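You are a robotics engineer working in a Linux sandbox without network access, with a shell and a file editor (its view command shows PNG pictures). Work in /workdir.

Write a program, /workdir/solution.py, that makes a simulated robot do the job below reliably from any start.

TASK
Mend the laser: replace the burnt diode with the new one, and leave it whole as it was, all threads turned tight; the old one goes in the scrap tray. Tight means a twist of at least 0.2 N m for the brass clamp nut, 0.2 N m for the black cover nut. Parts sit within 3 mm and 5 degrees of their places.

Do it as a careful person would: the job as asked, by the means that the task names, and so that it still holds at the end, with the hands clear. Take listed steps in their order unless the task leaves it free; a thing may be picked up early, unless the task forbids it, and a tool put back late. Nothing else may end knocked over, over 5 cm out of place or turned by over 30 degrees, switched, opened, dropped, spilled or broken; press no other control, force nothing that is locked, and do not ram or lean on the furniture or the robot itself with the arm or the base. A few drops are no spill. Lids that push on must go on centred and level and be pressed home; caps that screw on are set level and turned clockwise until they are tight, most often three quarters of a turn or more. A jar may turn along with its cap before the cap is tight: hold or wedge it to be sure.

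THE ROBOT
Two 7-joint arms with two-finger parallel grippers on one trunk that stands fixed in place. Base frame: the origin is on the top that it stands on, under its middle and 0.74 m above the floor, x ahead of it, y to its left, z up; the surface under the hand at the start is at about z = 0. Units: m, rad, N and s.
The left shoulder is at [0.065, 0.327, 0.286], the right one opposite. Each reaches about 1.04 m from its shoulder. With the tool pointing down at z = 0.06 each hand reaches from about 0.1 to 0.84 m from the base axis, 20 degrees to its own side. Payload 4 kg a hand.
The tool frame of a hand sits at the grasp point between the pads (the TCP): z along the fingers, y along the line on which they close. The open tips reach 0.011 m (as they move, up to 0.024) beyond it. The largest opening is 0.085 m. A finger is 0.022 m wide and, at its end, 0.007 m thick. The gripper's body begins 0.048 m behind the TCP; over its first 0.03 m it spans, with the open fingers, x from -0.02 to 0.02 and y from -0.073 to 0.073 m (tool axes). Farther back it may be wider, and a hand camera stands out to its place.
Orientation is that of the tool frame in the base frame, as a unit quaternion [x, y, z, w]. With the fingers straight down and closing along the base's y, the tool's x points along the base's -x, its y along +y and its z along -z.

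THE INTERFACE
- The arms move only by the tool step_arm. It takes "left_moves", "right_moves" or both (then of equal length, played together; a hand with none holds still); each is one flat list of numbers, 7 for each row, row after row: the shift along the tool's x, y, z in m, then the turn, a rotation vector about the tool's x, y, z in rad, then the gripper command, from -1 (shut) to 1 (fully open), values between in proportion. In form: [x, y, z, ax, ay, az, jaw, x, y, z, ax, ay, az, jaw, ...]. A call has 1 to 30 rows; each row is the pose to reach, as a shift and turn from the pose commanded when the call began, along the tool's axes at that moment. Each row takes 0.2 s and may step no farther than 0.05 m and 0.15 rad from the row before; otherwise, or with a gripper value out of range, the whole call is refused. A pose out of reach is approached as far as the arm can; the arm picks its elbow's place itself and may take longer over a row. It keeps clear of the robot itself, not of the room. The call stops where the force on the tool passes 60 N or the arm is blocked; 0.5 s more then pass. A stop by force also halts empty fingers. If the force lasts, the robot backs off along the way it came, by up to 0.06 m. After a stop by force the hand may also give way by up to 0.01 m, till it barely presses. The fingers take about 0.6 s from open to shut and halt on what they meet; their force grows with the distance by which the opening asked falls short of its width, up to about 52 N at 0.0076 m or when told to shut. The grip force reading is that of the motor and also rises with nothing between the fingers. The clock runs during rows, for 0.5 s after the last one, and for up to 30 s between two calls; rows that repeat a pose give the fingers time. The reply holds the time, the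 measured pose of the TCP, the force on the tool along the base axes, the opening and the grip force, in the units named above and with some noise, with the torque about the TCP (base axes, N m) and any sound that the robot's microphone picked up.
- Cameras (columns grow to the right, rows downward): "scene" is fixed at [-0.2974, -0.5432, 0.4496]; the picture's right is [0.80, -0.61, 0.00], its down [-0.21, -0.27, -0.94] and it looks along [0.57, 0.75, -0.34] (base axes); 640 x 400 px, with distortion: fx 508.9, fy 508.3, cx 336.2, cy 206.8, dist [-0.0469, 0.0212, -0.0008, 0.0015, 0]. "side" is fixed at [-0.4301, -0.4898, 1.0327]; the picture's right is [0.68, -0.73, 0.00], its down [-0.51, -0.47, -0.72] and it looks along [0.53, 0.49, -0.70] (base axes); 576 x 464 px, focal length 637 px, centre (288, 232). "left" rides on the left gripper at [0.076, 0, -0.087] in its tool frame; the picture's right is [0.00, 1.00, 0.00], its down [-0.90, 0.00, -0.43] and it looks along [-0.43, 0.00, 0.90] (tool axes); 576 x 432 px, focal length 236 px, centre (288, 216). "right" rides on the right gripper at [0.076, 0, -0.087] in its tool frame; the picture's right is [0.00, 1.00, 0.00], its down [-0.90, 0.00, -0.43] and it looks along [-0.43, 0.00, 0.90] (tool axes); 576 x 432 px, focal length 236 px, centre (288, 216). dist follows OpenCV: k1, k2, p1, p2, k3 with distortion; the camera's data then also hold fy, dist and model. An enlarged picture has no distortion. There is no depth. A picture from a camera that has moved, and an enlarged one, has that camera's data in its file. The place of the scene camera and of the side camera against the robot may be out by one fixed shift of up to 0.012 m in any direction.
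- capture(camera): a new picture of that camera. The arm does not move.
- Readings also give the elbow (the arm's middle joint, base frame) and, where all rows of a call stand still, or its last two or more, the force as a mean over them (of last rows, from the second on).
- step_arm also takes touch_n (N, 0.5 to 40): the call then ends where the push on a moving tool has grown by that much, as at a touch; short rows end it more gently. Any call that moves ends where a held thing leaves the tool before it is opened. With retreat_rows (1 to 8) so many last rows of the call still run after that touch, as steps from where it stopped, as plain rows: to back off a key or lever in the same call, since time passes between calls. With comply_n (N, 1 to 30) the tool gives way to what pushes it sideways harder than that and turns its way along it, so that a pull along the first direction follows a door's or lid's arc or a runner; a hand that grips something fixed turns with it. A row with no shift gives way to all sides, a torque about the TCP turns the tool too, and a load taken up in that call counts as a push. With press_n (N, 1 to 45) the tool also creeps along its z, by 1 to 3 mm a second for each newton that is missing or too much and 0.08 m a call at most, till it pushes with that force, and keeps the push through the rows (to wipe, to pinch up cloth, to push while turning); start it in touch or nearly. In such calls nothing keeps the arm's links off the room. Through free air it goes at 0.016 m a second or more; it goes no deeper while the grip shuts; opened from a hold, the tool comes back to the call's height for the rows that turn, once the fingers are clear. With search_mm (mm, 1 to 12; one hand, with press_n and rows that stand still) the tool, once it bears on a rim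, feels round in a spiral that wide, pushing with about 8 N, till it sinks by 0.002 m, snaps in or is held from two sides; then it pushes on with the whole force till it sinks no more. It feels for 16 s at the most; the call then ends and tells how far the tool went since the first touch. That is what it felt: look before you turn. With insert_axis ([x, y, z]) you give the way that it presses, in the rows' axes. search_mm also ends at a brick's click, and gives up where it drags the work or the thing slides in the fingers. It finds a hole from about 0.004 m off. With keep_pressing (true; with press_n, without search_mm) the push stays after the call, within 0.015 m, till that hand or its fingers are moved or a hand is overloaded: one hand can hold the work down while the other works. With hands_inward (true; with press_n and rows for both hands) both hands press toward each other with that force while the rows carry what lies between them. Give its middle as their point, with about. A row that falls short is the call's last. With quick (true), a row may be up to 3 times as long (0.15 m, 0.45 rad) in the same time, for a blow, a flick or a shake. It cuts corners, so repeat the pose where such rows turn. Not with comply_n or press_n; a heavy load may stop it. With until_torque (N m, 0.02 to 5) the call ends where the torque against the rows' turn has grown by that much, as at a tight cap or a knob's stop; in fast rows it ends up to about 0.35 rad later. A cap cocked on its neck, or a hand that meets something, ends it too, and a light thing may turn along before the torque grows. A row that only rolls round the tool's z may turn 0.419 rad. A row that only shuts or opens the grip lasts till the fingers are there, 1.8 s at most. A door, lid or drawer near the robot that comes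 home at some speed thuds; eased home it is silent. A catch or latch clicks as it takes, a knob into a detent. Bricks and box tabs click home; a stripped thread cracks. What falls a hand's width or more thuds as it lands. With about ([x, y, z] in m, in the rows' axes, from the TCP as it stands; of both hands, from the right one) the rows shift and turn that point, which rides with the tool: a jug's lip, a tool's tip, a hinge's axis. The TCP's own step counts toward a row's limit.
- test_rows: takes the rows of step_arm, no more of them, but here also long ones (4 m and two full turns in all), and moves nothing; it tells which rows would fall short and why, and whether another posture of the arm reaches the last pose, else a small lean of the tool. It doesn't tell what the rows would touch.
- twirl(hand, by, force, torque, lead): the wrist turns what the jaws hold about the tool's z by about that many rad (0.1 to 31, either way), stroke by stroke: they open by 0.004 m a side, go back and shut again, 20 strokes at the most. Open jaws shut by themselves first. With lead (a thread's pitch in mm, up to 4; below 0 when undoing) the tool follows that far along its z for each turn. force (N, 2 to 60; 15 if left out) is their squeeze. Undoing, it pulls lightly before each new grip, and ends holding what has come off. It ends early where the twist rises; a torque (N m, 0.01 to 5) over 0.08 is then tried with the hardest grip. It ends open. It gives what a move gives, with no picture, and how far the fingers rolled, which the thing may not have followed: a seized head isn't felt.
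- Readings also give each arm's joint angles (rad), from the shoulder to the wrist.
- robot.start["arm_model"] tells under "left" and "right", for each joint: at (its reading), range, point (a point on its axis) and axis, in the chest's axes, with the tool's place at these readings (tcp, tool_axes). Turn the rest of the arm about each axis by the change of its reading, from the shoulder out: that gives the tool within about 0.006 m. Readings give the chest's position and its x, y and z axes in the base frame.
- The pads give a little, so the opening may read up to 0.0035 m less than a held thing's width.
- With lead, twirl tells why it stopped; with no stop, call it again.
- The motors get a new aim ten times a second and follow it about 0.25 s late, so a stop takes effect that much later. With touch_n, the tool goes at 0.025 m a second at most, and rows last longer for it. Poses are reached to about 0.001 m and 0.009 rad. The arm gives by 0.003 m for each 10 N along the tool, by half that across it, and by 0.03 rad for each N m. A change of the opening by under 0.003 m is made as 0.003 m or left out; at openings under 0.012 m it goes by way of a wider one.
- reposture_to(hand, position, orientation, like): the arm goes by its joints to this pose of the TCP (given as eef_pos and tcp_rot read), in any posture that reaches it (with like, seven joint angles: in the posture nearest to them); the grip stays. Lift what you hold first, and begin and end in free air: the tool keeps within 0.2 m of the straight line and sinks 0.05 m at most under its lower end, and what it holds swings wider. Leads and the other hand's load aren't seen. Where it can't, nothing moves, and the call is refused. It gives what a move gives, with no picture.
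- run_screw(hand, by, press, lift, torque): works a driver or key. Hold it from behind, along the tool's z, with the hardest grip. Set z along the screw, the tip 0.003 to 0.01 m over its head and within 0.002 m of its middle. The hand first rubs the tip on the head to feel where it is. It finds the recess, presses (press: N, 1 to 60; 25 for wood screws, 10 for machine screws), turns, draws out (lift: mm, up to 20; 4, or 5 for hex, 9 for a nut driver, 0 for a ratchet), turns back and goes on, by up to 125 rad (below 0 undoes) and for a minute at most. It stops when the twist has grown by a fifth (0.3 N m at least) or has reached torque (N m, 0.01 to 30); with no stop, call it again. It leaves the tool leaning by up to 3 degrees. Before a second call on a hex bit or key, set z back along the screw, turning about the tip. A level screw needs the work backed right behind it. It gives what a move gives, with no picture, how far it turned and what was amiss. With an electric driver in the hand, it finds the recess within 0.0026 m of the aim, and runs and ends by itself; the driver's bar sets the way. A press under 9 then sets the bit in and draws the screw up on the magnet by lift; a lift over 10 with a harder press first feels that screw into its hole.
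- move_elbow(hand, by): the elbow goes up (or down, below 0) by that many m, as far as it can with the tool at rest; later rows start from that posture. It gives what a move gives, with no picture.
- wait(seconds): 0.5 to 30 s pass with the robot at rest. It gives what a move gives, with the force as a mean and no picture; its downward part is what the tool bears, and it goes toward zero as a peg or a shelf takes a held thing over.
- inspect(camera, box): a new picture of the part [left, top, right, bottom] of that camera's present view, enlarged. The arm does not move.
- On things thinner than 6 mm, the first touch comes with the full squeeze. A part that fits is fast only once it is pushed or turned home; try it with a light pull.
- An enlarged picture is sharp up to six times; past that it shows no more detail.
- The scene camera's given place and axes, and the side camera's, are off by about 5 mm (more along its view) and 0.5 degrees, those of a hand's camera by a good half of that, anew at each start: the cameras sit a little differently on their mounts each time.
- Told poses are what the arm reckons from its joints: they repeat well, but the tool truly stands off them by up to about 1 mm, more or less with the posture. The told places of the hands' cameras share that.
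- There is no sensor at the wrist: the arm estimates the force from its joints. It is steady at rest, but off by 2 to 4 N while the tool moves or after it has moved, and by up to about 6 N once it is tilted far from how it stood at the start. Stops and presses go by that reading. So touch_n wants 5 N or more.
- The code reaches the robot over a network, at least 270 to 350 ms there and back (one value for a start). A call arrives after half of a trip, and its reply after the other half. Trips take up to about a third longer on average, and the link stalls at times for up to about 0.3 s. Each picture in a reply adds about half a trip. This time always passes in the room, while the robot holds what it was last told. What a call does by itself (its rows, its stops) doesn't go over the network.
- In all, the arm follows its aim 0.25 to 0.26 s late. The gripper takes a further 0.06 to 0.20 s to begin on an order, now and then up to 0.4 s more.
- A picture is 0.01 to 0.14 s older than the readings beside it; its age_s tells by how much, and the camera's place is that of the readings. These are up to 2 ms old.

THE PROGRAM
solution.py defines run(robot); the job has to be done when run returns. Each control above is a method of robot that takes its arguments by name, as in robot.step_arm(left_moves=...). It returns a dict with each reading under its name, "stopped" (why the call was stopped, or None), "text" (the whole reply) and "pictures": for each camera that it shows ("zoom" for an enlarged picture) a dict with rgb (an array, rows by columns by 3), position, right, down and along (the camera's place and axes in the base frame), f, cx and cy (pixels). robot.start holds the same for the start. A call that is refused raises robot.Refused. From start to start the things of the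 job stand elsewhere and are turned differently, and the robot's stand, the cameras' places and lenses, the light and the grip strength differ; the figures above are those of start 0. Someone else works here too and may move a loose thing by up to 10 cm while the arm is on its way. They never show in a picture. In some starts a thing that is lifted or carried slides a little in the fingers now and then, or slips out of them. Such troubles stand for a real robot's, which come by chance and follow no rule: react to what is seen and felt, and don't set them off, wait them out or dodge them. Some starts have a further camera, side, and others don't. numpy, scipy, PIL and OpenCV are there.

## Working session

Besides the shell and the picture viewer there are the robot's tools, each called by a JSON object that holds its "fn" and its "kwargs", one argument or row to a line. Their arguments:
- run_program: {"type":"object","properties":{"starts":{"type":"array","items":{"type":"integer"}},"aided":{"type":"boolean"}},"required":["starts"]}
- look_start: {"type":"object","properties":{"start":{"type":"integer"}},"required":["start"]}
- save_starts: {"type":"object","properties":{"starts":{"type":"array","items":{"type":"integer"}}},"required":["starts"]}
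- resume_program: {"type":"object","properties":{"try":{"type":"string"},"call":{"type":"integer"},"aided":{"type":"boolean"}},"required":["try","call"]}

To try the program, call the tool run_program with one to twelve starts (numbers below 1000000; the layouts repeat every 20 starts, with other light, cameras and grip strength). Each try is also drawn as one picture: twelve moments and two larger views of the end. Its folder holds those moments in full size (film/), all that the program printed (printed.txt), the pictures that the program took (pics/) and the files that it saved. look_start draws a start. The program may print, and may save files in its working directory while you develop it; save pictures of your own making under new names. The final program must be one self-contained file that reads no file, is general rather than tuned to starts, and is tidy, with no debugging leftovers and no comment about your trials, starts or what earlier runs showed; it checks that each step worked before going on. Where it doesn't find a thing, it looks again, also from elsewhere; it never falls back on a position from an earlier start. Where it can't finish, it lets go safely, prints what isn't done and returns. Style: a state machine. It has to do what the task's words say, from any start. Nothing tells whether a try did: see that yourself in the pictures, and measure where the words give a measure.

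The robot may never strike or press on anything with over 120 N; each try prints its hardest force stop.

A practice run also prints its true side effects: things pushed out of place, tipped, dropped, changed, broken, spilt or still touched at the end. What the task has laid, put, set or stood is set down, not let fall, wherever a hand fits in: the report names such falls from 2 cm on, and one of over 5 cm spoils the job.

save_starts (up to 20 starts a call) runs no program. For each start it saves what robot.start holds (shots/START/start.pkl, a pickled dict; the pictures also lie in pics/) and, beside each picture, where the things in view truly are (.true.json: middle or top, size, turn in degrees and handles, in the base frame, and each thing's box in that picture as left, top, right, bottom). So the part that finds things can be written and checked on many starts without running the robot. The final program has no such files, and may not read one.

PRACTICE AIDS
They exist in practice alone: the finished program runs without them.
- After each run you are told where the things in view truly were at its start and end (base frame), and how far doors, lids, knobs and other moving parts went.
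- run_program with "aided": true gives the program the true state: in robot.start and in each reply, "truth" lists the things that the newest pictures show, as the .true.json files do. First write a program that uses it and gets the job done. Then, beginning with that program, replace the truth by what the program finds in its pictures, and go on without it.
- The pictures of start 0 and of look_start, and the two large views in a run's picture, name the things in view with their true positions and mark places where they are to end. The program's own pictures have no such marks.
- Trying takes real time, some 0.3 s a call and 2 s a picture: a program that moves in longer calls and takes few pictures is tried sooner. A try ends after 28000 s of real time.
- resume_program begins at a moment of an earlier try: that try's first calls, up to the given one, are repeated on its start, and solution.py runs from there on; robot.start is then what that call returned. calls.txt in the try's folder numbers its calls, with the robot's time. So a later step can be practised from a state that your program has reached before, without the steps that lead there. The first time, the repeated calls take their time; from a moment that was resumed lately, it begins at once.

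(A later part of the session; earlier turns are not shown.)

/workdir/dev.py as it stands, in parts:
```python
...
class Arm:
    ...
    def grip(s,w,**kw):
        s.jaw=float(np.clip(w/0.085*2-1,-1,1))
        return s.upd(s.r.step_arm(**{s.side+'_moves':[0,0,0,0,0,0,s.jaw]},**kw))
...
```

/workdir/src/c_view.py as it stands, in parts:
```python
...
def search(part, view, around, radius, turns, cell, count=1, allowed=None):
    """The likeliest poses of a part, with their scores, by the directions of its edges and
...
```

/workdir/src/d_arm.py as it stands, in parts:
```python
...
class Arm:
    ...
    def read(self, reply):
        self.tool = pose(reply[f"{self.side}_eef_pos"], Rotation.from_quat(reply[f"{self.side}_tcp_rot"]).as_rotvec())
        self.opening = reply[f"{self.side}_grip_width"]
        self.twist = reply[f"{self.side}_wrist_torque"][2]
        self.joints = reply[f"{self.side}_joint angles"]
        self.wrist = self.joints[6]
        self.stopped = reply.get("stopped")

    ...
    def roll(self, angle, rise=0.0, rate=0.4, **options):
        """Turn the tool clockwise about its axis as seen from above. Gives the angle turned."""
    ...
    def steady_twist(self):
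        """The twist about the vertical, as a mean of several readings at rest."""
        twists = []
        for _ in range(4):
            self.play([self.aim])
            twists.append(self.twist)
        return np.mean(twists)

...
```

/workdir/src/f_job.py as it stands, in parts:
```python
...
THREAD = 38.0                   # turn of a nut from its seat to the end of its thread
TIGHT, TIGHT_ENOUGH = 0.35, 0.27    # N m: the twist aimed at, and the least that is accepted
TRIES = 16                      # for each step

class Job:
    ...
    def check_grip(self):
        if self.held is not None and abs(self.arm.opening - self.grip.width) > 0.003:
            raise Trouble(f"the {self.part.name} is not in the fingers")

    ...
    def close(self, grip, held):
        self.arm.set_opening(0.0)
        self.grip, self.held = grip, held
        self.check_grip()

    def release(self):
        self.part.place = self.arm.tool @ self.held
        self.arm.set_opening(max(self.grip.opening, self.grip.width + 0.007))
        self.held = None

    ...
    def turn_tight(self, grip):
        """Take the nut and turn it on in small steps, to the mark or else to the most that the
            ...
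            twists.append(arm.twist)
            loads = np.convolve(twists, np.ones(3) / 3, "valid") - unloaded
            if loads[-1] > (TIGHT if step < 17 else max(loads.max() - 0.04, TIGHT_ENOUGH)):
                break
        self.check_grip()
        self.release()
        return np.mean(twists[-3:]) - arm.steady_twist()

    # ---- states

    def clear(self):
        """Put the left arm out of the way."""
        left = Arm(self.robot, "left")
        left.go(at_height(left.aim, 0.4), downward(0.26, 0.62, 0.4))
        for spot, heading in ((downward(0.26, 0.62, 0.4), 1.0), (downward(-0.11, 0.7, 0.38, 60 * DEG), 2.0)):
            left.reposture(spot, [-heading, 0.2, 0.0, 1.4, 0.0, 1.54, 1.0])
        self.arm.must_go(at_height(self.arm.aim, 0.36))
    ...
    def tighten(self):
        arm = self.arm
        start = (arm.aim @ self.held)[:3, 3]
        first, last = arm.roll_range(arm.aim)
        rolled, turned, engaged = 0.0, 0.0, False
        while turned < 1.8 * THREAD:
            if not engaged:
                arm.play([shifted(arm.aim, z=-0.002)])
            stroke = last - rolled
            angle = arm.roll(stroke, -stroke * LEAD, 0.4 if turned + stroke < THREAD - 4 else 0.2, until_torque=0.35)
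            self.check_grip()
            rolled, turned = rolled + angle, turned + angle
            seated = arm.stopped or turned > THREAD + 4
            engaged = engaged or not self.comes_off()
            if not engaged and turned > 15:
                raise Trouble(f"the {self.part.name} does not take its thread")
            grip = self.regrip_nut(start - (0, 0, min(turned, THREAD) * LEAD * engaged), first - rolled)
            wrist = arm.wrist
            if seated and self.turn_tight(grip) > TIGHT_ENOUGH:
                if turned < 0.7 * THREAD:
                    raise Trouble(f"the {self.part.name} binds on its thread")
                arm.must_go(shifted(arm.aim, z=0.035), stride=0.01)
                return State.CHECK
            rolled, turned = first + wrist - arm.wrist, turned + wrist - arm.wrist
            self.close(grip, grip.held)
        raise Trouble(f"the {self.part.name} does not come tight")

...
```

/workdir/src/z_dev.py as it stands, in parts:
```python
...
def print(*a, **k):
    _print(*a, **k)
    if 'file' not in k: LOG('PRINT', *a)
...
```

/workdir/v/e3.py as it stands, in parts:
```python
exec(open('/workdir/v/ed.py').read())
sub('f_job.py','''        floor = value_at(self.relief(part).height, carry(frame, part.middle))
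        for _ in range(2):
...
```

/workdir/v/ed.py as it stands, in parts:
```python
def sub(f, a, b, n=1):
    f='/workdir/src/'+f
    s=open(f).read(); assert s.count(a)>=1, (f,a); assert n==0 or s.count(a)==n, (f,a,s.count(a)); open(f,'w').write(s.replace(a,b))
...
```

```bash
cd /workdir; cat devcfg.py; cat src/z_dev.py; cat v/t27.py v/t28.py lg.sh; python3 v/t28.py 039
```

```text
restore(j, '/workdir/runs/039_start410/states/0039loosen.pkl'); j.arm.gains=np.ones(3,np.float32)
def _t(self):
    arm=self.arm; R=self.robot._r; out={}
    def series(n):
        s=[]
        for _ in range(n): arm.play([arm.aim]); s.append((DEV['t'],arm.twist,yaw_of(arm.tool),arm.wrist,arm.opening))
        return np.array(s)
    def nut():
        R_=self.robot.inspect(camera='right',box=[200,150,376,282])
        return [t.get('yaw') for t in R_['truth'] if 'nut' in t['name'] and np.hypot(t['centre'][0]-arm.tool[0,3],t['centre'][1]-arm.tool[1,3])<0.01]
    r=R.wait(seconds=5); print(r['text'])
    out['rest']=series(120)
    steps=[]
    for k,a in enumerate([-0.02]*14+[-0.3]+[0.1]*2+[0.025]*36):
        arm.roll(a); s=series(12); y=nut() if k%2==0 else None
        steps.append((a,s,y)); LOG('EXP',k,a,'tw',s[:,1].mean().round(3),'yaw',(s[:,2].mean()/DEG).round(2),'aim',(yaw_of(arm.aim)/DEG).round(2),'w',s[:,4].mean().round(4),y)
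    arm.set_opening(0.035); out['free']=series(60); out['steps']=steps
    pickle.dump(out,open('exp.pkl','wb'))
    self.todo=[]; return State.DONE
Job.loosen=_t


# ======== development hooks
import pickle, os, time, sys, traceback
np.set_printoptions(precision=4, suppress=True, linewidth=200)
DEV = dict(n=0, job=None, truth={}, t=0.0, state='', call=0)
def _fmt(T): return f"({T[0,3]*1000:.1f},{T[1,3]*1000:.1f},{T[2,3]*1000:.1f}|y{yaw_of(T)/DEG:.1f} t{tilt_of(T)/DEG:.1f})"
_log = open('log.txt', 'w', buffering=1)
def LOG(*a): print(f"[{DEV['call']} {DEV['t']:.0f}]", *a, file=_log)
_print = print
def print(*a, **k):
    _print(*a, **k)
    if 'file' not in k: LOG('PRINT', *a)
class _Robot:
    def __init__(s, r): s._r = r; s.start = r.start; s.Refused = r.Refused
    def __getattr__(s, name):
        def call(**kw):
            DEV['call'] += 1
            try: o = getattr(s._r, name)(**kw)
            except s.Refused as e:
                LOG('REFUSED', name, e); raise
            DEV['t'] = o.get('time_s', DEV['t']); DEV['o'] = o if 'right_eef_pos' in o else DEV.get('o')
            if name == 'test_rows' and 'short' in o['text']: LOG('    test', o['text'][:170].replace('right hand would fall short: ', ''))
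            if o.get('stopped'): LOG('    stop', o['stopped'].replace('(right hand): ', '').replace('stopped in ', '')[:60], o.get('right_eef_pos'), 'w', o.get('right_grip_width'), o.get('right_ft_force'), o.get('right_wrist_torque'))
            if 'sound' in o['text'].lower() or 'microph' in o['text'].lower(): LOG('    SOUND', [l for l in o['text'].split('\n') if 'sound' in l.lower() or 'microph' in l.lower()])
            if 'truth' in o and o.get('pictures'): DEV['truth'] = o['truth']
            return o
        return call
_look = Arm.look
def look(self, point=None, radius=0.0):
    v = _look(self, point, radius); DEV['n'] += 1; v.n = DEV['n']; j = DEV['job']
    os.makedirs('views', exist_ok=True)
    v.told = v.camera @ inverse(self.mount); v.opening = self.opening
    pic = dict(f=v.focal, cx=v.centre[0] + .5, cy=v.centre[1] + .5, right=v.told[:3, 0], down=v.told[:3, 1], along=v.told[:3, 2], position=v.told[:3, 3])
    pickle.dump(dict(pic=pic, jpg=cv2.imencode('.png', np.clip(v.rgb, 0, 255).astype(np.uint8))[1], opening=v.opening, mount=self.mount, tool=v.tool, state=DEV['state'], truth=DEV['truth'], laser=j.laser,
                     part=[k for k, p in j.parts.items() if p is j.part], held=j.held, places={k: p.place for k, p in j.parts.items()}), open(f"views/{v.n:03d}.pkl", 'wb'))
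    return v
Arm.look = look
_align = align
def align(*a, **k):
    r = _align(*a, **k); DEV.setdefault('shares', []).append(round(r[1], 2)); return r
def _near(part, T):
    names = {'red cover': 'red laser cover', 'heat shield': 'copper heat shield', 'clamp bar': 'green clamp bar', 'new diode': 'diode'}
    c = [t for t in DEV['truth'] if t['name'] == names.get(part.name, part.name) and 'centre' in t]
    if not c: return ''
    t = min(c, key=lambda t: np.linalg.norm(np.array(t['centre'][:2]) - T[:2, 3])); return f"truth {t['centre']} {t.get('yaw')} {t.get('tilt')}"
_recognise = recognise
def recognise(part, view, guess, *a, **k):
    DEV['shares'] = []; r = _recognise(part, view, guess, *a, **k); j = DEV['job']
    off = ''
    if r is not None and part.home is not None and gap(r, part.home)[0] < 0.02: off = 'off' + _fmt(inverse(part.home) @ r)
    LOG(f"  see#{view.n}", part.name, 'None guess ' + _fmt(guess) if r is None else _fmt(r), off, DEV['shares'], _near(part, guess if r is None else r)); return r
_locate = locate
def locate(part, views, around, *a, **k):
    DEV['shares'] = []; t = time.process_time(); r = _locate(part, views, around, *a, **k)
    LOG(f"  locate#{[v.n for v in views]}", part.name, f'None {around * 1000}' if r is None else _fmt(r) + f' up {r[2,:3].round(2)} mid {(carry(r, part.middle)*1000).round(1)}', 'max', max(DEV['shares'] or [0]), f'{time.process_time()-t:.1f}s', _near(part, pose(around) if r is None else r)); return r
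_cg = Job.choose_grip
def choose_grip(self):
    t = time.process_time(); g = _cg(self); p = self.part
    LOG('  grip', _fmt(g.tool), f'lean {np.arcsin(g.tool[2,0])/DEG:.0f} w {g.width} o {g.opening:.4f} mountable {p.can_mount(g.held)} put {best_put(p, g.held, g.width)[0]:.2f} {time.process_time()-t:.1f}s'); return g
Job.choose_grip = choose_grip
_sd = Job.set_down
def set_down(self, frame, tool):
    r = _sd(self, frame, tool); LOG('  set_down', _fmt(frame), r, 'sure', self.sure, 'tool', _fmt(self.arm.tool), 'place', _fmt(self.part.place), 'q', DEV['o']['right_joint angles']); return r
Job.set_down = set_down
_stw = Arm.steady_twist
def steady_twist(self):
    r = _stw(self); LOG(f"  steady {r:.3f}"); return r
Arm.steady_twist = steady_twist
_tt = Job.turn_tight
def turn_tight(self, grip):
    r = _tt(self, grip); LOG(f"  TURN_TIGHT {r:.3f}"); return r
Job.turn_tight = turn_tight
_pih = pose_in_hand
def pose_in_hand(part, view, held):
    DEV['shares'] = []; r = _pih(part, view, held)
    LOG(f"  held#{view.n}", part.name, None if r is None else 'change' + _fmt(inverse(held) @ r) + ' vs nominal' + _fmt(part.grip @ r), DEV['shares'][:8], 'w', view.opening); return r
_sink = Arm.sink
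def sink(self, target, *a):
    r = _sink(self, target, *a); j = DEV['job']
    LOG(f"  sink {r*1000:.1f} lateral", ((self.tool - target)[:2, 3] * 1000).round(1), DEV['o']['right_ft_force'], 'aim' + _fmt(inverse(j.part.home) @ target @ j.held) + ' is' + _fmt(inverse(j.part.home) @ self.tool @ j.held) if DEV['state'] == 'fit' else ''); return r
Arm.sink = sink
_roll = Arm.roll
def roll(self, angle, *a, **k):
    r = _roll(self, angle, *a, **k); o = DEV['o']
    if self.jaw < -0.9: LOG(f"    roll {angle:.2f}->{r:.2f} z {self.tool[2,3]*1000:.1f} aim {self.aim[2,3]*1000:.1f} w {self.opening} tw {self.twist} q7 {self.wrist}", o['right_ft_force'], 'elb', o['right_elbow'][2])
    return r
Arm.roll = roll
_st = Job.standing
def standing(self):
    DEV['shares'] = []; r = _st(self); LOG('  standing', _fmt(r), 'moved', (r - self.part.place)[:3, 3] * 1000, DEV['shares']); return r
Job.standing = standing
_co = Job.comes_off
def comes_off(self):
    z = self.arm.tool[2, 3]; r = _co(self); LOG(f"    pull {(self.arm.tool[2,3]-z)*1000:.1f}", DEV['o']['right_ft_force'][2], r); return r
Job.comes_off = comes_off
def _wrap_state(name):
    f = getattr(Job, name)
    def g(self):
        DEV['state'] = name; LOG(name.upper(), self.part.name if self.part else '', 'at', _fmt(self.arm.tool), 'w', self.arm.opening)
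        if name == DEV.get('stop_at'): self.todo = []; return State.DONE
        os.makedirs('states', exist_ok=True); snap = dict(vars(self)); snap.pop('robot'); a = snap.pop('arm'); snap['part'] = [k for k, p in self.parts.items() if p is self.part]
        snap['parts'] = {k: (p.home, p.place) for k, p in self.parts.items()}; snap['views'] = []; snap['grip'] = self.grip and tuple(self.grip); snap['bench'] = vars(self.bench); snap['goal'] = self.goal and self.goal.name; snap['todo'] = len(self.todo)
        pickle.dump((name, snap, a.aim, a.jaw, a.mount), open(f"states/{DEV['call']:04d}{name}.pkl", 'wb'))
        r = f(self)
        if name == 'clear': LOG('  left', DEV['o']['left_joint angles'], DEV['o']['left_elbow'], DEV['o']['left_eef_pos'])
        if name == 'calibrate': LOG('  laser', _fmt(self.laser), 'mount', self.arm.mount[:3, 3] * 1000, turn_of(self.arm.mount) / DEG, max(DEV['shares'][-15:]), 'gain', self.arm.gains[2], 'off', np.median(self.arm.offsets, axis=0) * 1000, _near(self.parts['cover'], self.laser))
        return r
    setattr(Job, name, g)
for _s in State:
    if _s is not State.DONE: _wrap_state(_s.name.lower())
def restore(j, path):
    name, snap, j.arm.aim, j.arm.jaw, j.arm.mount = pickle.load(open(path, 'rb'))
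    for k, (h, p) in snap.pop('parts').items(): j.parts[k].home, j.parts[k].place = h, p
    vars(j.bench).update(snap.pop('bench')); snap['part'] = j.parts[snap['part'][0]] if snap['part'] else None
    snap['goal'] = snap['goal'] and Goal[snap['goal']]; snap['todo'] = STEPS[len(STEPS) - snap['todo']:]; snap['grip'] = snap['grip'] and Grip(*snap['grip']); vars(j).update(snap)
    Job.clear = lambda self: State[name.upper()]
def run(robot):
    global j
    j = DEV['job'] = Job(_Robot(robot))
    if os.path.exists('/workdir/devcfg.py'): exec(open('/workdir/devcfg.py').read(), globals())
    try: j.run()
    except Exception:
        print(traceback.format_exc()[-900:])
    print('time', DEV['t'], 'calls', DEV['call'], 'pics', DEV['n'], 'cpu', round(time.process_time()))
import re,glob,sys,numpy as np
rows=[]
for r in sorted(sum((glob.glob(f'runs/{a}_start*') for a in sys.argv[1:]),[])):
    seq=[];st=[];name=''
    for l in open(r+'/log.txt'):
        if '] TIGHTEN' in l: name=l.split('TIGHTEN ')[1][:5]
        m=re.search(r'steady ([-\d.]+)',l)
        if m:
            st.append(float(m.group(1)))
            if len(st)==1: seq=[]
        m=re.search(r'roll 0.04->.* tw ([-\d.]+)',l)
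        if m: seq.append(float(m.group(1)))
        m=re.search(r'TURN_TIGHT ([-\d.]+)',l)
        if m: rows.append((float(m.group(1)),r[5:],name,st,np.array(seq))); st=[]
rows.sort(key=lambda r:r[0])
d=np.array([r[3][1]-r[3][0] for r in rows]); print('steady diff',d.mean().round(3),d.std().round(3),len(rows))
free=[r for r in rows if len(r[4])==36 and r[0]<0.1]; print('sample sd',np.mean([np.diff(r[4]).std()/2**.5 for r in free]))
for v,r,n,st,s in rows:
    if 0.19<v<0.31: print(f'{v:.2f}',r[9:],n,np.round(st,2),len(s),' '.join(f'{100*(x-np.mean(st)):.0f}' for x in s[-22:]))
import re,glob,sys,collections
# nut yaw: at start, after tightening
for r in sorted(sum((glob.glob(f'runs/{a}_start*') for a in sys.argv[1:]),[])):
    L=open(r+'/log.txt').read().split('\n'); out=[]; st=None; tt=[]
    for l in L:
        m=re.match(r'\[\d+ \d+\] ([A-Z]{3,}) (.*) at \(',l)
        if m:
            prev=st; st=m.groups()
            if st[0]=='TIGHTEN': tt=[]
        m=re.search(r'TURN_TIGHT ([-\d.]+)',l)
        if m: tt.append(m.group(1))
        m=re.search(r'see#.*nut.*truth \[.*\] ([-\d.]+)',l)
        if m and st[0]=='CHECK' and prev[0]=='TIGHTEN': out.append(f"{st[1][:5]} {float(m.group(1)):5.0f} ({tt[-1][:4]} n{len(tt)})")
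    print(r[5:].ljust(14),' | '.join(out))
#!/bin/bash
# lg.sh run from_call to_call : compact log
awk -v a=${2:-0} -v b=${3:-99999} '{c=substr($1,2)+0; if(c>=a&&c<=b)print}' runs/$1/log.txt | grep -v "${X:-roll \|pull \|NEXT\|standing}" | sed -e 's/black cover nut/BNUT/;s/brass clamp nut/YNUT/;s/ truth / T/;s/, /,/g;s/ at (/ (/;s/|y-\?0\.0 /|/g' | cut -c1-${C:-170}
039_start400   brass  -143 (0.32 n3) | black   -98 (0.43 n2) | black   -88 (0.45 n3)
039_start401   brass  -132 (0.36 n1) | black   -90 (0.46 n1) | black  -102 (0.49 n2)
039_start403   brass  -122 (0.37 n1) | black    10 (0.41 n1) | black   -86 (0.29 n1)
039_start404   brass  -142 (0.33 n1) | black   150 (0.35 n1) | black   173 (0.33 n2)
039_start407   brass  -135 (0.36 n2) | black   -41 (0.30 n1) | black   -99 (0.36 n1)
039_start409   brass  -123 (0.31 n1) | black   -95 (0.47 n2) | black   -87 (0.27 n1)
039_start410   brass  -133 (0.41 n2) | black     5 (0.29 n1) | black   -90 (0.35 n1)
039_start412   brass  -131 (0.43 n1) | black   -92 (0.36 n1) | black   -95 (0.52 n2)
039_start415   brass  -130 (0.32 n1) | black   -91 (0.43 n1) | black  -179 (0.33 n1)
039_start416   brass  -129 (0.37 n1) | black  -177 (0.37 n1) | black   -89 (0.40 n1)
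039_start417   brass  -138 (0.51 n1) | black   -83 (0.30 n2) | black   -98 (0.29 n1)
039_start422   brass   125 (0.39 n2) | black   -39 (0.40 n3) | black   -94 (0.36 n1)
```

```bash
cd /workdir; rm -f devcfg.py; cat > v/t29.py <<'E'
import re,glob,sys,numpy as np
rows=[]
for r in sorted(sum((glob.glob(f'runs/{a}_start*') for a in sys.argv[1:]),[])):
    seq=[];st=[];name='';ws=[]
    for l in open(r+'/log.txt'):
        if '] TIGHTEN' in l: name=l.split('TIGHTEN ')[1][:5]
        m=re.search(r'steady ([-\d.]+)',l)
        if m:
            st.append(float(m.group(1)))
            if len(st)==1: seq=[];ws=[]
        m=re.search(r'roll 0.0\d->.* w ([\d.]+) tw ([-\d.]+)',l)
        if m: seq.append(float(m.group(2))); ws.append(float(m.group(1)))
        m=re.search(r'TURN_TIGHT ([-\d.]+)',l)
        if m: rows.append((float(m.group(1)),r[5:],name,st,np.array(seq),np.array(ws))); st=[]
for v,r,n,st,s,w in rows:
    print(f'{v:.2f}',r[9:],n,np.round(st,2),len(s),' '.join(f'{100*(x-np.mean(st)):.0f}' for x in s))
E
python3 v/t29.py 039; grep -n "class Nut" -A32 src/b_shapes.py; ls runs/039_start403
```

```text
0.15 400 brass [ 0.17 -0.05] 36 7 24 21 19 20 9 1 -1 9 11 4 4 7 2 9 7 13 9 24 16 28 15 19 10 10 14 23 23 21 29 19 14 7 11 3 -2
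-0.09 400 brass [0.3  0.19] 36 -3 -14 -13 -12 -15 -3 -6 -5 -5 -13 -12 -10 -8 -0 5 -4 -2 -1 -3 5 -8 -15 -10 -5 -7 -15 -14 -13 -29 -24 -24 -19 -13 -15 -17 -10
0.33 400 brass [0.23 0.18] 21 33 26 19 36 38 17 -10 3 5 10 13 26 28 35 32 25 28 22 23 30 38
-0.15 400 black [-0.04  0.24] 36 -18 -27 -26 -2 -8 -13 -20 -22 -4 0 1 1 -3 2 -5 -10 -12 2 -2 4 6 -3 -5 -6 -8 -3 7 -2 -16 -3 1 -2 1 -4 -2 4
0.43 400 black [0.21 0.14] 4 36 32 42 46
0.10 400 black [0.21 0.02] 36 3 -5 -2 5 -0 -6 -18 -4 -14 -13 -1 6 -4 -12 -7 -5 2 3 1 -1 2 -4 -13 -14 -10 -4 -6 -8 20 8 11 10 10 1 6 -5
-0.09 400 black [0.08 0.42] 36 -15 -13 -21 -10 -15 -22 -22 -23 -8 -24 -19 -24 -19 -20 -18 -11 -10 -24 -29 -19 -9 -15 -17 -9 -7 -7 -14 -18 -4 -6 -14 -0 5 8 6 12
0.45 400 black [0.14 0.05] 17 24 26 33 25 18 18 32 19 20 18 17 3 8 30 45 35 42
0.36 401 brass [0.12 0.12] 7 21 24 24 28 31 37 43
0.46 401 black [0.26 0.19] 5 17 27 38 45 45
0.25 401 black [0.13 0.31] 5 5 4 17 35 51
0.49 401 black [0.27 0.16] 22 20 -3 13 24 21 36 40 44 33 40 42 28 20 20 11 -4 -1 12 20 39 48 44
0.37 403 brass [0.15 0.14] 16 5 8 -2 5 10 19 9 10 18 19 9 17 27 33 32 45
0.42 403 black [0.32 0.25] 15 17 1 -3 -2 16 19 11 44 36 32 42 28 36 37 44
0.30 403 black [0.17 0.25] 12 38 21 4 24 15 10 5 11 11 22 48 32
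0.34 404 brass [0.02 0.1 ] 3 39 32 43
0.35 404 black [0.07 0.07] 4 15 25 36 44
0.27 404 black [0.06 0.19] 10 22 24 12 5 12 1 5 22 34 43
0.33 404 black [0.2  0.23] 3 24 39 42
-0.03 407 brass [ 0.02 -0.01] 36 4 4 -0 10 4 9 8 3 -1 -1 -7 -8 -10 -9 -10 -9 -9 -14 -16 -20 -22 -18 -11 -12 -11 -11 -11 -8 -11 -6 -3 -3 -0 -0 -8 -3
0.37 407 brass [-0.02  0.  ] 14 40 29 32 22 20 20 22 8 6 14 24 30 42 42
0.30 407 black [0.03 0.04] 19 18 4 8 18 20 5 12 8 22 24 26 24 36 29 20 25 26 28 38
0.37 407 black [0.06 0.06] 13 38 38 25 11 7 1 2 -13 11 18 41 32 37
0.31 409 brass [-0.11 -0.06] 15 18 17 13 12 11 9 20 17 29 30 25 16 36 30 34
0.04 409 black [ 0.02 -0.08] 36 8 5 -9 -9 -7 -6 -13 -10 7 12 17 20 18 19 7 14 3 -1 -2 3 5 -6 5 2 7 9 10 1 -6 1 4 3 3 -2 1 -2
0.47 409 black [0.12 0.02] 11 11 -2 1 10 23 34 25 31 36 39 50
0.28 409 black [-0.06  0.02] 8 9 5 2 7 21 26 35 36
0.21 410 brass [0.29 0.44] 4 15 42 25 21
0.42 410 brass [0.44 0.3 ] 36 11 12 33 24 37 38 46 34 36 33 27 16 18 12 4 9 15 11 26 32 38 37 33 26 23 25 13 22 4 12 14 20 28 32 28 44
0.30 410 black [0.26 0.36] 3 43 19 41
0.36 410 black [0.21 0.32] 3 32 40 51
0.44 412 brass [0.06 0.04] 15 21 16 21 9 3 29 28 18 7 22 22 24 46 34 50
0.36 412 black [0.06 0.08] 12 36 34 17 17 3 1 5 16 33 31 34 48
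0.23 412 black [-0.05  0.14] 8 13 15 16 1 8 25 28 44
0.53 412 black [ 0.05 -0.03] 3 56 50 39
0.33 415 brass [0.09 0.14] 7 18 12 37 31 27 38 41
0.43 415 black [0.04 0.02] 5 4 15 34 49 43
0.34 415 black [-0.03  0.09] 3 30 41 49
0.37 416 brass [-0.1  -0.12] 7 22 30 24 29 32 35 41
0.37 416 black [-0.18 -0.19] 9 1 3 16 27 36 30 36 39 37
0.41 416 black [-0.12 -0.15] 4 22 30 36 49
0.51 417 brass [ 0.12 -0.04] 11 34 27 24 21 17 24 38 33 35 50 46
0.06 417 black [0.05 0.  ] 36 -3 3 8 8 1 12 15 19 12 14 7 4 6 5 -3 11 10 9 0 -4 -2 2 7 11 9 11 -2 1 -1 2 0 0 2 7 2 0
0.30 417 black [0.06 0.14] 5 22 19 29 31 43
0.29 417 black [0.02 0.22] 6 1 -9 3 21 44 52
0.03 422 brass [0.14 0.14] 36 14 16 15 14 24 24 25 29 34 38 23 19 25 23 14 11 7 5 8 1 6 16 11 22 29 25 17 22 30 30 26 11 13 0 -7 16
0.40 422 brass [0.14 0.14] 13 35 24 21 15 4 10 2 2 5 16 33 39 46
0.01 422 black [-0.03  0.02] 36 12 2 6 3 8 13 13 14 10 3 -5 -9 0 -14 3 7 -1 3 5 2 2 0 3 3 1 -4 -2 4 5 7 -1 -5 2 11 -2 3
0.20 422 black [ 0.25 -0.03] 36 33 41 20 6 18 22 12 14 24 30 43 27 40 34 43 24 12 18 21 22 17 11 12 9 -4 9 20 29 27 29 20 18 14 9 3 5
0.40 422 black [-0.02  0.08] 3 45 48 44
0.36 422 black [0.16 0.17] 11 25 25 6 16 7 -3 -1 19 25 42 45
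111:class Nut(Part):
112-    """A knurled disc on a boss."""
113-    drums = ((0.0128, 0.005, 0.015), (0.0065, 0.0, 0.005))
114-    blocks = [drum(radius, top, foot=foot) for radius, foot, top in drums]
115-    face = blocks[0]
116-    period, freedom = 0, (1, 1, 0)
117-    attitudes = [(0, tilt * DEG, 0) for tilt in (0, 90, 180, 35, 62, 120, 150)]
118-    upsets = {2: {0: 0, 25: 1, 58: 1.8, 66: 3.2, 90: 2.5, 106: 3, 112: 5.6, 180: 5}}
119-    grip, width, opening, lift = downward(0, 0, 0.0285), 0.0256, 0.035, 0.012
120-
121-    def edges(self, eye):
122-        towards, aside = np.arctan2(eye[1], eye[0]), np.hypot(eye[0], eye[1])
123-        slant = aside / np.linalg.norm(eye)
124-        edges = [circle(0.0033, 0.015 * (eye[2] > 0))] if slant < 0.95 else []
125-        for radius, foot, top in self.drums:
126-            for z, inner in ((foot, eye[2] < foot), (top, eye[2] > top)):
127-                edges.append(circle(radius - 0.0003 * inner, z + 0.0004 * (not inner) * np.sign(foot + top - 2 * z),
128-                                    count=round(radius * 1600), around=towards, span=1.3))
129-                if inner:
130-                    edges.append(circle(radius, z, count=round(radius * 2200), around=towards + np.pi, span=1.55))
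131-            if slant > 0.6:
132-                for x, y in circle(radius, 0, count=2, around=towards, span=2 * np.arccos(radius / aside))[:, :2]:
133-                    edges.append(line((x, y, foot + 0.001), (x, y, top - 0.001), 0.0008))
134-        edges = np.vstack(edges)
135-        sight = edges[:, None, :3] + np.arange(0.001, 0.03, 0.001)[:, None] * eye / np.linalg.norm(eye)
136-        out, z = np.hypot(sight[..., 0], sight[..., 1]), sight[..., 2]
137-        hidden = [(out < radius - 0.0004) & (foot + 0.0004 < z) & (z < top - 0.0004)
138-                  for radius, foot, top in self.drums]
139-        return edges[~np.any(hidden, axis=(0, 2))]
140-
141-    def usual_grips(self):
142-        return [(level(*self.place[:3, 3], yaw * DEG), self.grip) for yaw in (-90, -135, -45, 180, -10, 90)]
143-
calls.txt
film
film.png
log.txt
pics
printed.txt
solution.py
states
views
```

```bash
cd /workdir; cat >> v/t29.py <<'E'
print()
for v,r,n,st,s,w in rows:
    if len(s)>10: print(f'{v:.2f}',r[9:],n,round(w.min()*1e4),' '.join(f'{1e4*(x-w.min()):.0f}' for x in w))
E
python3 v/t29.py 039 | awk 'f;/^$/{f=1}'; X=zzzz ./lg.sh 039_start400 | awk '/TIGHTEN YNUT/{f=1} f&&/CHECK/{exit} f' | grep -v "roll 0.04" | cut -c1-150
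```

```text
0.15 400 brass 252 0 0 0 0 0 0 0 0 0 0 0 0 0 0 0 0 0 0 0 0 0 0 0 0 0 0 0 0 0 0 0 0 0 0 0 0
-0.09 400 brass 252 4 4 4 4 4 4 4 4 4 4 4 4 4 4 4 4 4 4 4 4 4 4 4 4 4 0 0 0 0 0 0 0 0 0 0 0
0.33 400 brass 252 8 8 8 8 4 4 4 0 0 0 0 0 0 4 4 4 4 4 4 4 8
-0.15 400 black 252 0 0 0 0 0 0 0 0 0 0 0 0 0 0 0 0 0 0 0 0 0 0 0 0 0 0 0 0 0 0 0 0 0 0 0 0
0.10 400 black 252 4 4 4 4 4 4 4 4 4 4 4 4 4 4 4 4 4 4 4 4 4 4 4 0 0 0 0 0 0 0 0 0 0 0 0 0
-0.09 400 black 252 4 4 4 0 0 0 0 0 0 0 0 0 0 0 0 0 0 0 0 0 0 0 0 0 0 0 0 0 0 0 0 0 0 0 0 0
0.45 400 black 252 8 8 8 8 8 8 8 8 8 4 4 4 0 0 0 0 0
0.49 401 black 251 4 4 4 0 0 0 4 4 4 7 7 7 7 7 4 4 4 0 0 0 4 4
0.37 403 brass 252 7 7 7 7 7 7 7 7 4 4 4 0 0 0 0 0
0.42 403 black 252 7 4 4 4 0 0 0 0 0 0 0 4 4 4 4
0.30 403 black 252 7 7 7 7 4 4 4 0 0 0 0 0
-0.03 407 brass 260 0 0 0 0 0 0 0 0 0 0 0 0 0 0 0 0 0 0 0 0 0 0 0 0 0 0 0 0 0 0 0 0 0 0 0 0
0.37 407 brass 252 5 8 8 8 8 8 8 5 5 0 0 0 0 0
0.30 407 black 252 8 8 8 8 8 5 5 5 0 0 0 0 0 0 0 0 0 0 0
0.37 407 black 252 5 8 8 8 8 8 5 5 0 0 0 0 5
0.31 409 brass 260 0 0 0 0 0 0 0 0 0 0 0 0 0 0 0
0.04 409 black 256 0 0 0 0 0 0 0 0 0 0 0 0 0 0 0 0 0 0 0 0 0 0 0 0 0 0 0 0 0 0 0 0 0 0 0 0
0.47 409 black 253 3 3 3 0 0 0 0 0 0 3 3
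0.42 410 brass 254 3 0 0 0 0 3 3 3 7 7 7 7 7 3 3 3 0 0 0 0 3 3 3 7 7 7 7 7 3 3 3 0 0 0 0 3
0.44 412 brass 252 9 9 3 3 3 0 0 0 0 0 0 0 0 0 0
0.36 412 black 252 9 9 9 9 3 3 3 0 0 0 3 3
0.51 417 brass 253 7 7 7 2 2 0 0 0 0 2 2
0.06 417 black 255 0 0 0 0 0 0 0 0 0 0 0 0 0 0 0 0 0 0 0 0 0 0 0 0 0 0 0 0 0 0 0 0 0 0 0 0
0.03 422 brass 252 3 3 3 3 3 3 3 3 3 3 3 3 9 9 9 9 9 3 3 3 0 0 0 0 3 3 3 9 9 9 9 9 3 3 3 0
0.40 422 brass 252 9 9 9 9 9 3 3 3 0 0 0 0 3
0.01 422 black 255 0 0 0 0 0 0 0 0 0 0 0 0 0 0 0 0 0 0 0 0 0 0 0 0 0 0 0 0 0 0 0 0 0 0 0 0
0.20 422 black 252 9 9 9 9 3 3 3 0 0 0 0 3 3 3 3 9 9 9 9 9 9 3 3 0 0 0 0 3 3 3 9 9 9 9 9 3
0.36 422 black 252 9 9 9 3 3 3 0 0 0 0 3
[505 877] TIGHTEN YNUT (198.0,137.2,93.5|y-99.9 t177.7) w 0.0252
[509 881]     roll 2.42->2.42 z 92.8 aim 90.6 w 0.0252 tw 0.16 q7 -1.663 [1.3,1.6,3.1] elb 0.5559
[510 883]     pull 0.0 -8.8 False
[516 898]     roll 5.50->5.51 z 93.0 aim 93.1 w 0.026 tw 0.13 q7 -1.637 [5.2,-1.0,-0.8] elb 0.5612
[522 915]     roll 5.50->5.51 z 92.2 aim 92.3 w 0.0252 tw 0.04 q7 -1.627 [2.1,-1.0,0.2] elb 0.562
[528 929]     stop row 7 the torque grew by the amount asked; the commanded pos [0.1982,0.1366,0.0916] w 0.026 [1.2,-1.4,-1.0] [0.01,0.25,0.26]
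[528 929]     roll 5.50->2.34 z 91.6 aim 91.6 w 0.026 tw 0.26 q7 0.808 [1.2,-1.4,-1.0] elb 0.6171
[539 943]   steady 0.168
[581 988]   steady -0.048
[581 988]   TURN_TIGHT 0.147
[583 993]     stop row 6 the torque grew by the amount asked; the commanded pos [0.1982,0.1363,0.0916] w 0.0252 [0.8,-0.3,-0.3] [-0.1,0.09,0.24]
[583 993]     roll 4.24->2.00 z 91.6 aim 91.6 w 0.0252 tw 0.24 q7 -0.187 [0.8,-0.3,-0.3] elb 0.617
[591 1005]   steady 0.295
[633 1050]   steady 0.193
[633 1050]   TURN_TIGHT -0.092
[635 1056]     roll 4.23->4.24 z 90.8 aim 90.8 w 0.0252 tw 0.11 q7 -2.007 [2.6,1.6,-1.2] elb 0.5711
[641 1071]     roll 5.50->5.50 z 89.5 aim 89.8 w 0.026 tw 0.11 q7 -1.944 [0.9,-0.4,-1.7] elb 0.559
[647 1089]     roll 5.50->5.50 z 88.3 aim 88.6 w 0.0252 tw 0.27 q7 -2.443 [1.4,0.9,-1.1] elb 0.614
[653 1104]     stop row 19 the torque grew by the amount asked; the commanded po [0.1977,0.1362,0.0877] w 0.0252 [0.7,0.0,-0.3] [-0.02,0.29,0.06]
[653 1104]     roll 5.50->3.46 z 87.7 aim 87.7 w 0.0252 tw 0.06 q7 -1.086 [0.7,0.0,-0.3] elb 0.585
[661 1117]   steady 0.228
[688 1146]   steady 0.177
[688 1146]   TURN_TIGHT 0.326
```

```bash
cd /workdir; cp -r src v/src_040; cat > v/e1.py <<'E'
exec(open('/workdir/v/ed.py').read())
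s=open('/workdir/src/f_job.py').read()
a=s.index('    def turn_tight(self, grip):'); b=s.index('    # ---- states')
s=s[:a]+'''    def turn_tight(self, grip):
        """Take the nut and turn it on in small steps, until it stands and its knurls force the fingers
        apart as they slip round it. Gives the greatest twist on the way; zero if it merely followed."""
        arm = self.arm
        unloaded = [arm.steady_twist()]
        self.close(grip, grip.held)
        twists, narrowest, stands = [], arm.opening, False
        while len(twists) < 36 and not stands:
            arm.roll(0.04)
            twists.append(arm.twist)
            narrowest = min(narrowest, arm.opening)
            stands = arm.opening > narrowest + KNURL
        self.check_grip()
        self.release()
        unloaded.append(arm.steady_twist())
        return np.convolve(twists, np.ones(3) / 3, "valid").max() - np.mean(unloaded) if stands else 0.0

'''+s[b:]
open('/workdir/src/f_job.py','w').write(s)
sub('f_job.py','TIGHT, TIGHT_ENOUGH = 0.35, 0.27    # N m: the twist aimed at, and the least that is accepted\n','KNURL = 0.0005                  # a nut is wider by at least this over its ridges than between them\nTIGHT = 0.26                    # N m: the least twist that is accepted, with a margin for the reading\n')
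sub('f_job.py','self.turn_tight(grip) > TIGHT_ENOUGH','self.turn_tight(grip) > TIGHT')
E
python3 v/e1.py; grep -n TIGHT src/f_job.py; ls devcfg.py; ./build.sh dev
```

```text
5:State = Enum("State", "CLEAR CALIBRATE SURVEY NEXT FIND GRASP LOOSEN LIFT PARK SCRAP FIT TIGHTEN CHECK DONE")
23:TIGHT = 0.26                    # N m: the least twist that is accepted, with a margin for the reading
583:                    return State.TIGHTEN
609:            if seated and self.turn_tight(grip) > TIGHT:
650:        if not arm.go(at_height(arm.aim, height), stride=0.01) and state in (State.LOOSEN, State.TIGHTEN):
1934 solution.py
ls: cannot access 'devcfg.py': No such file or directory
```

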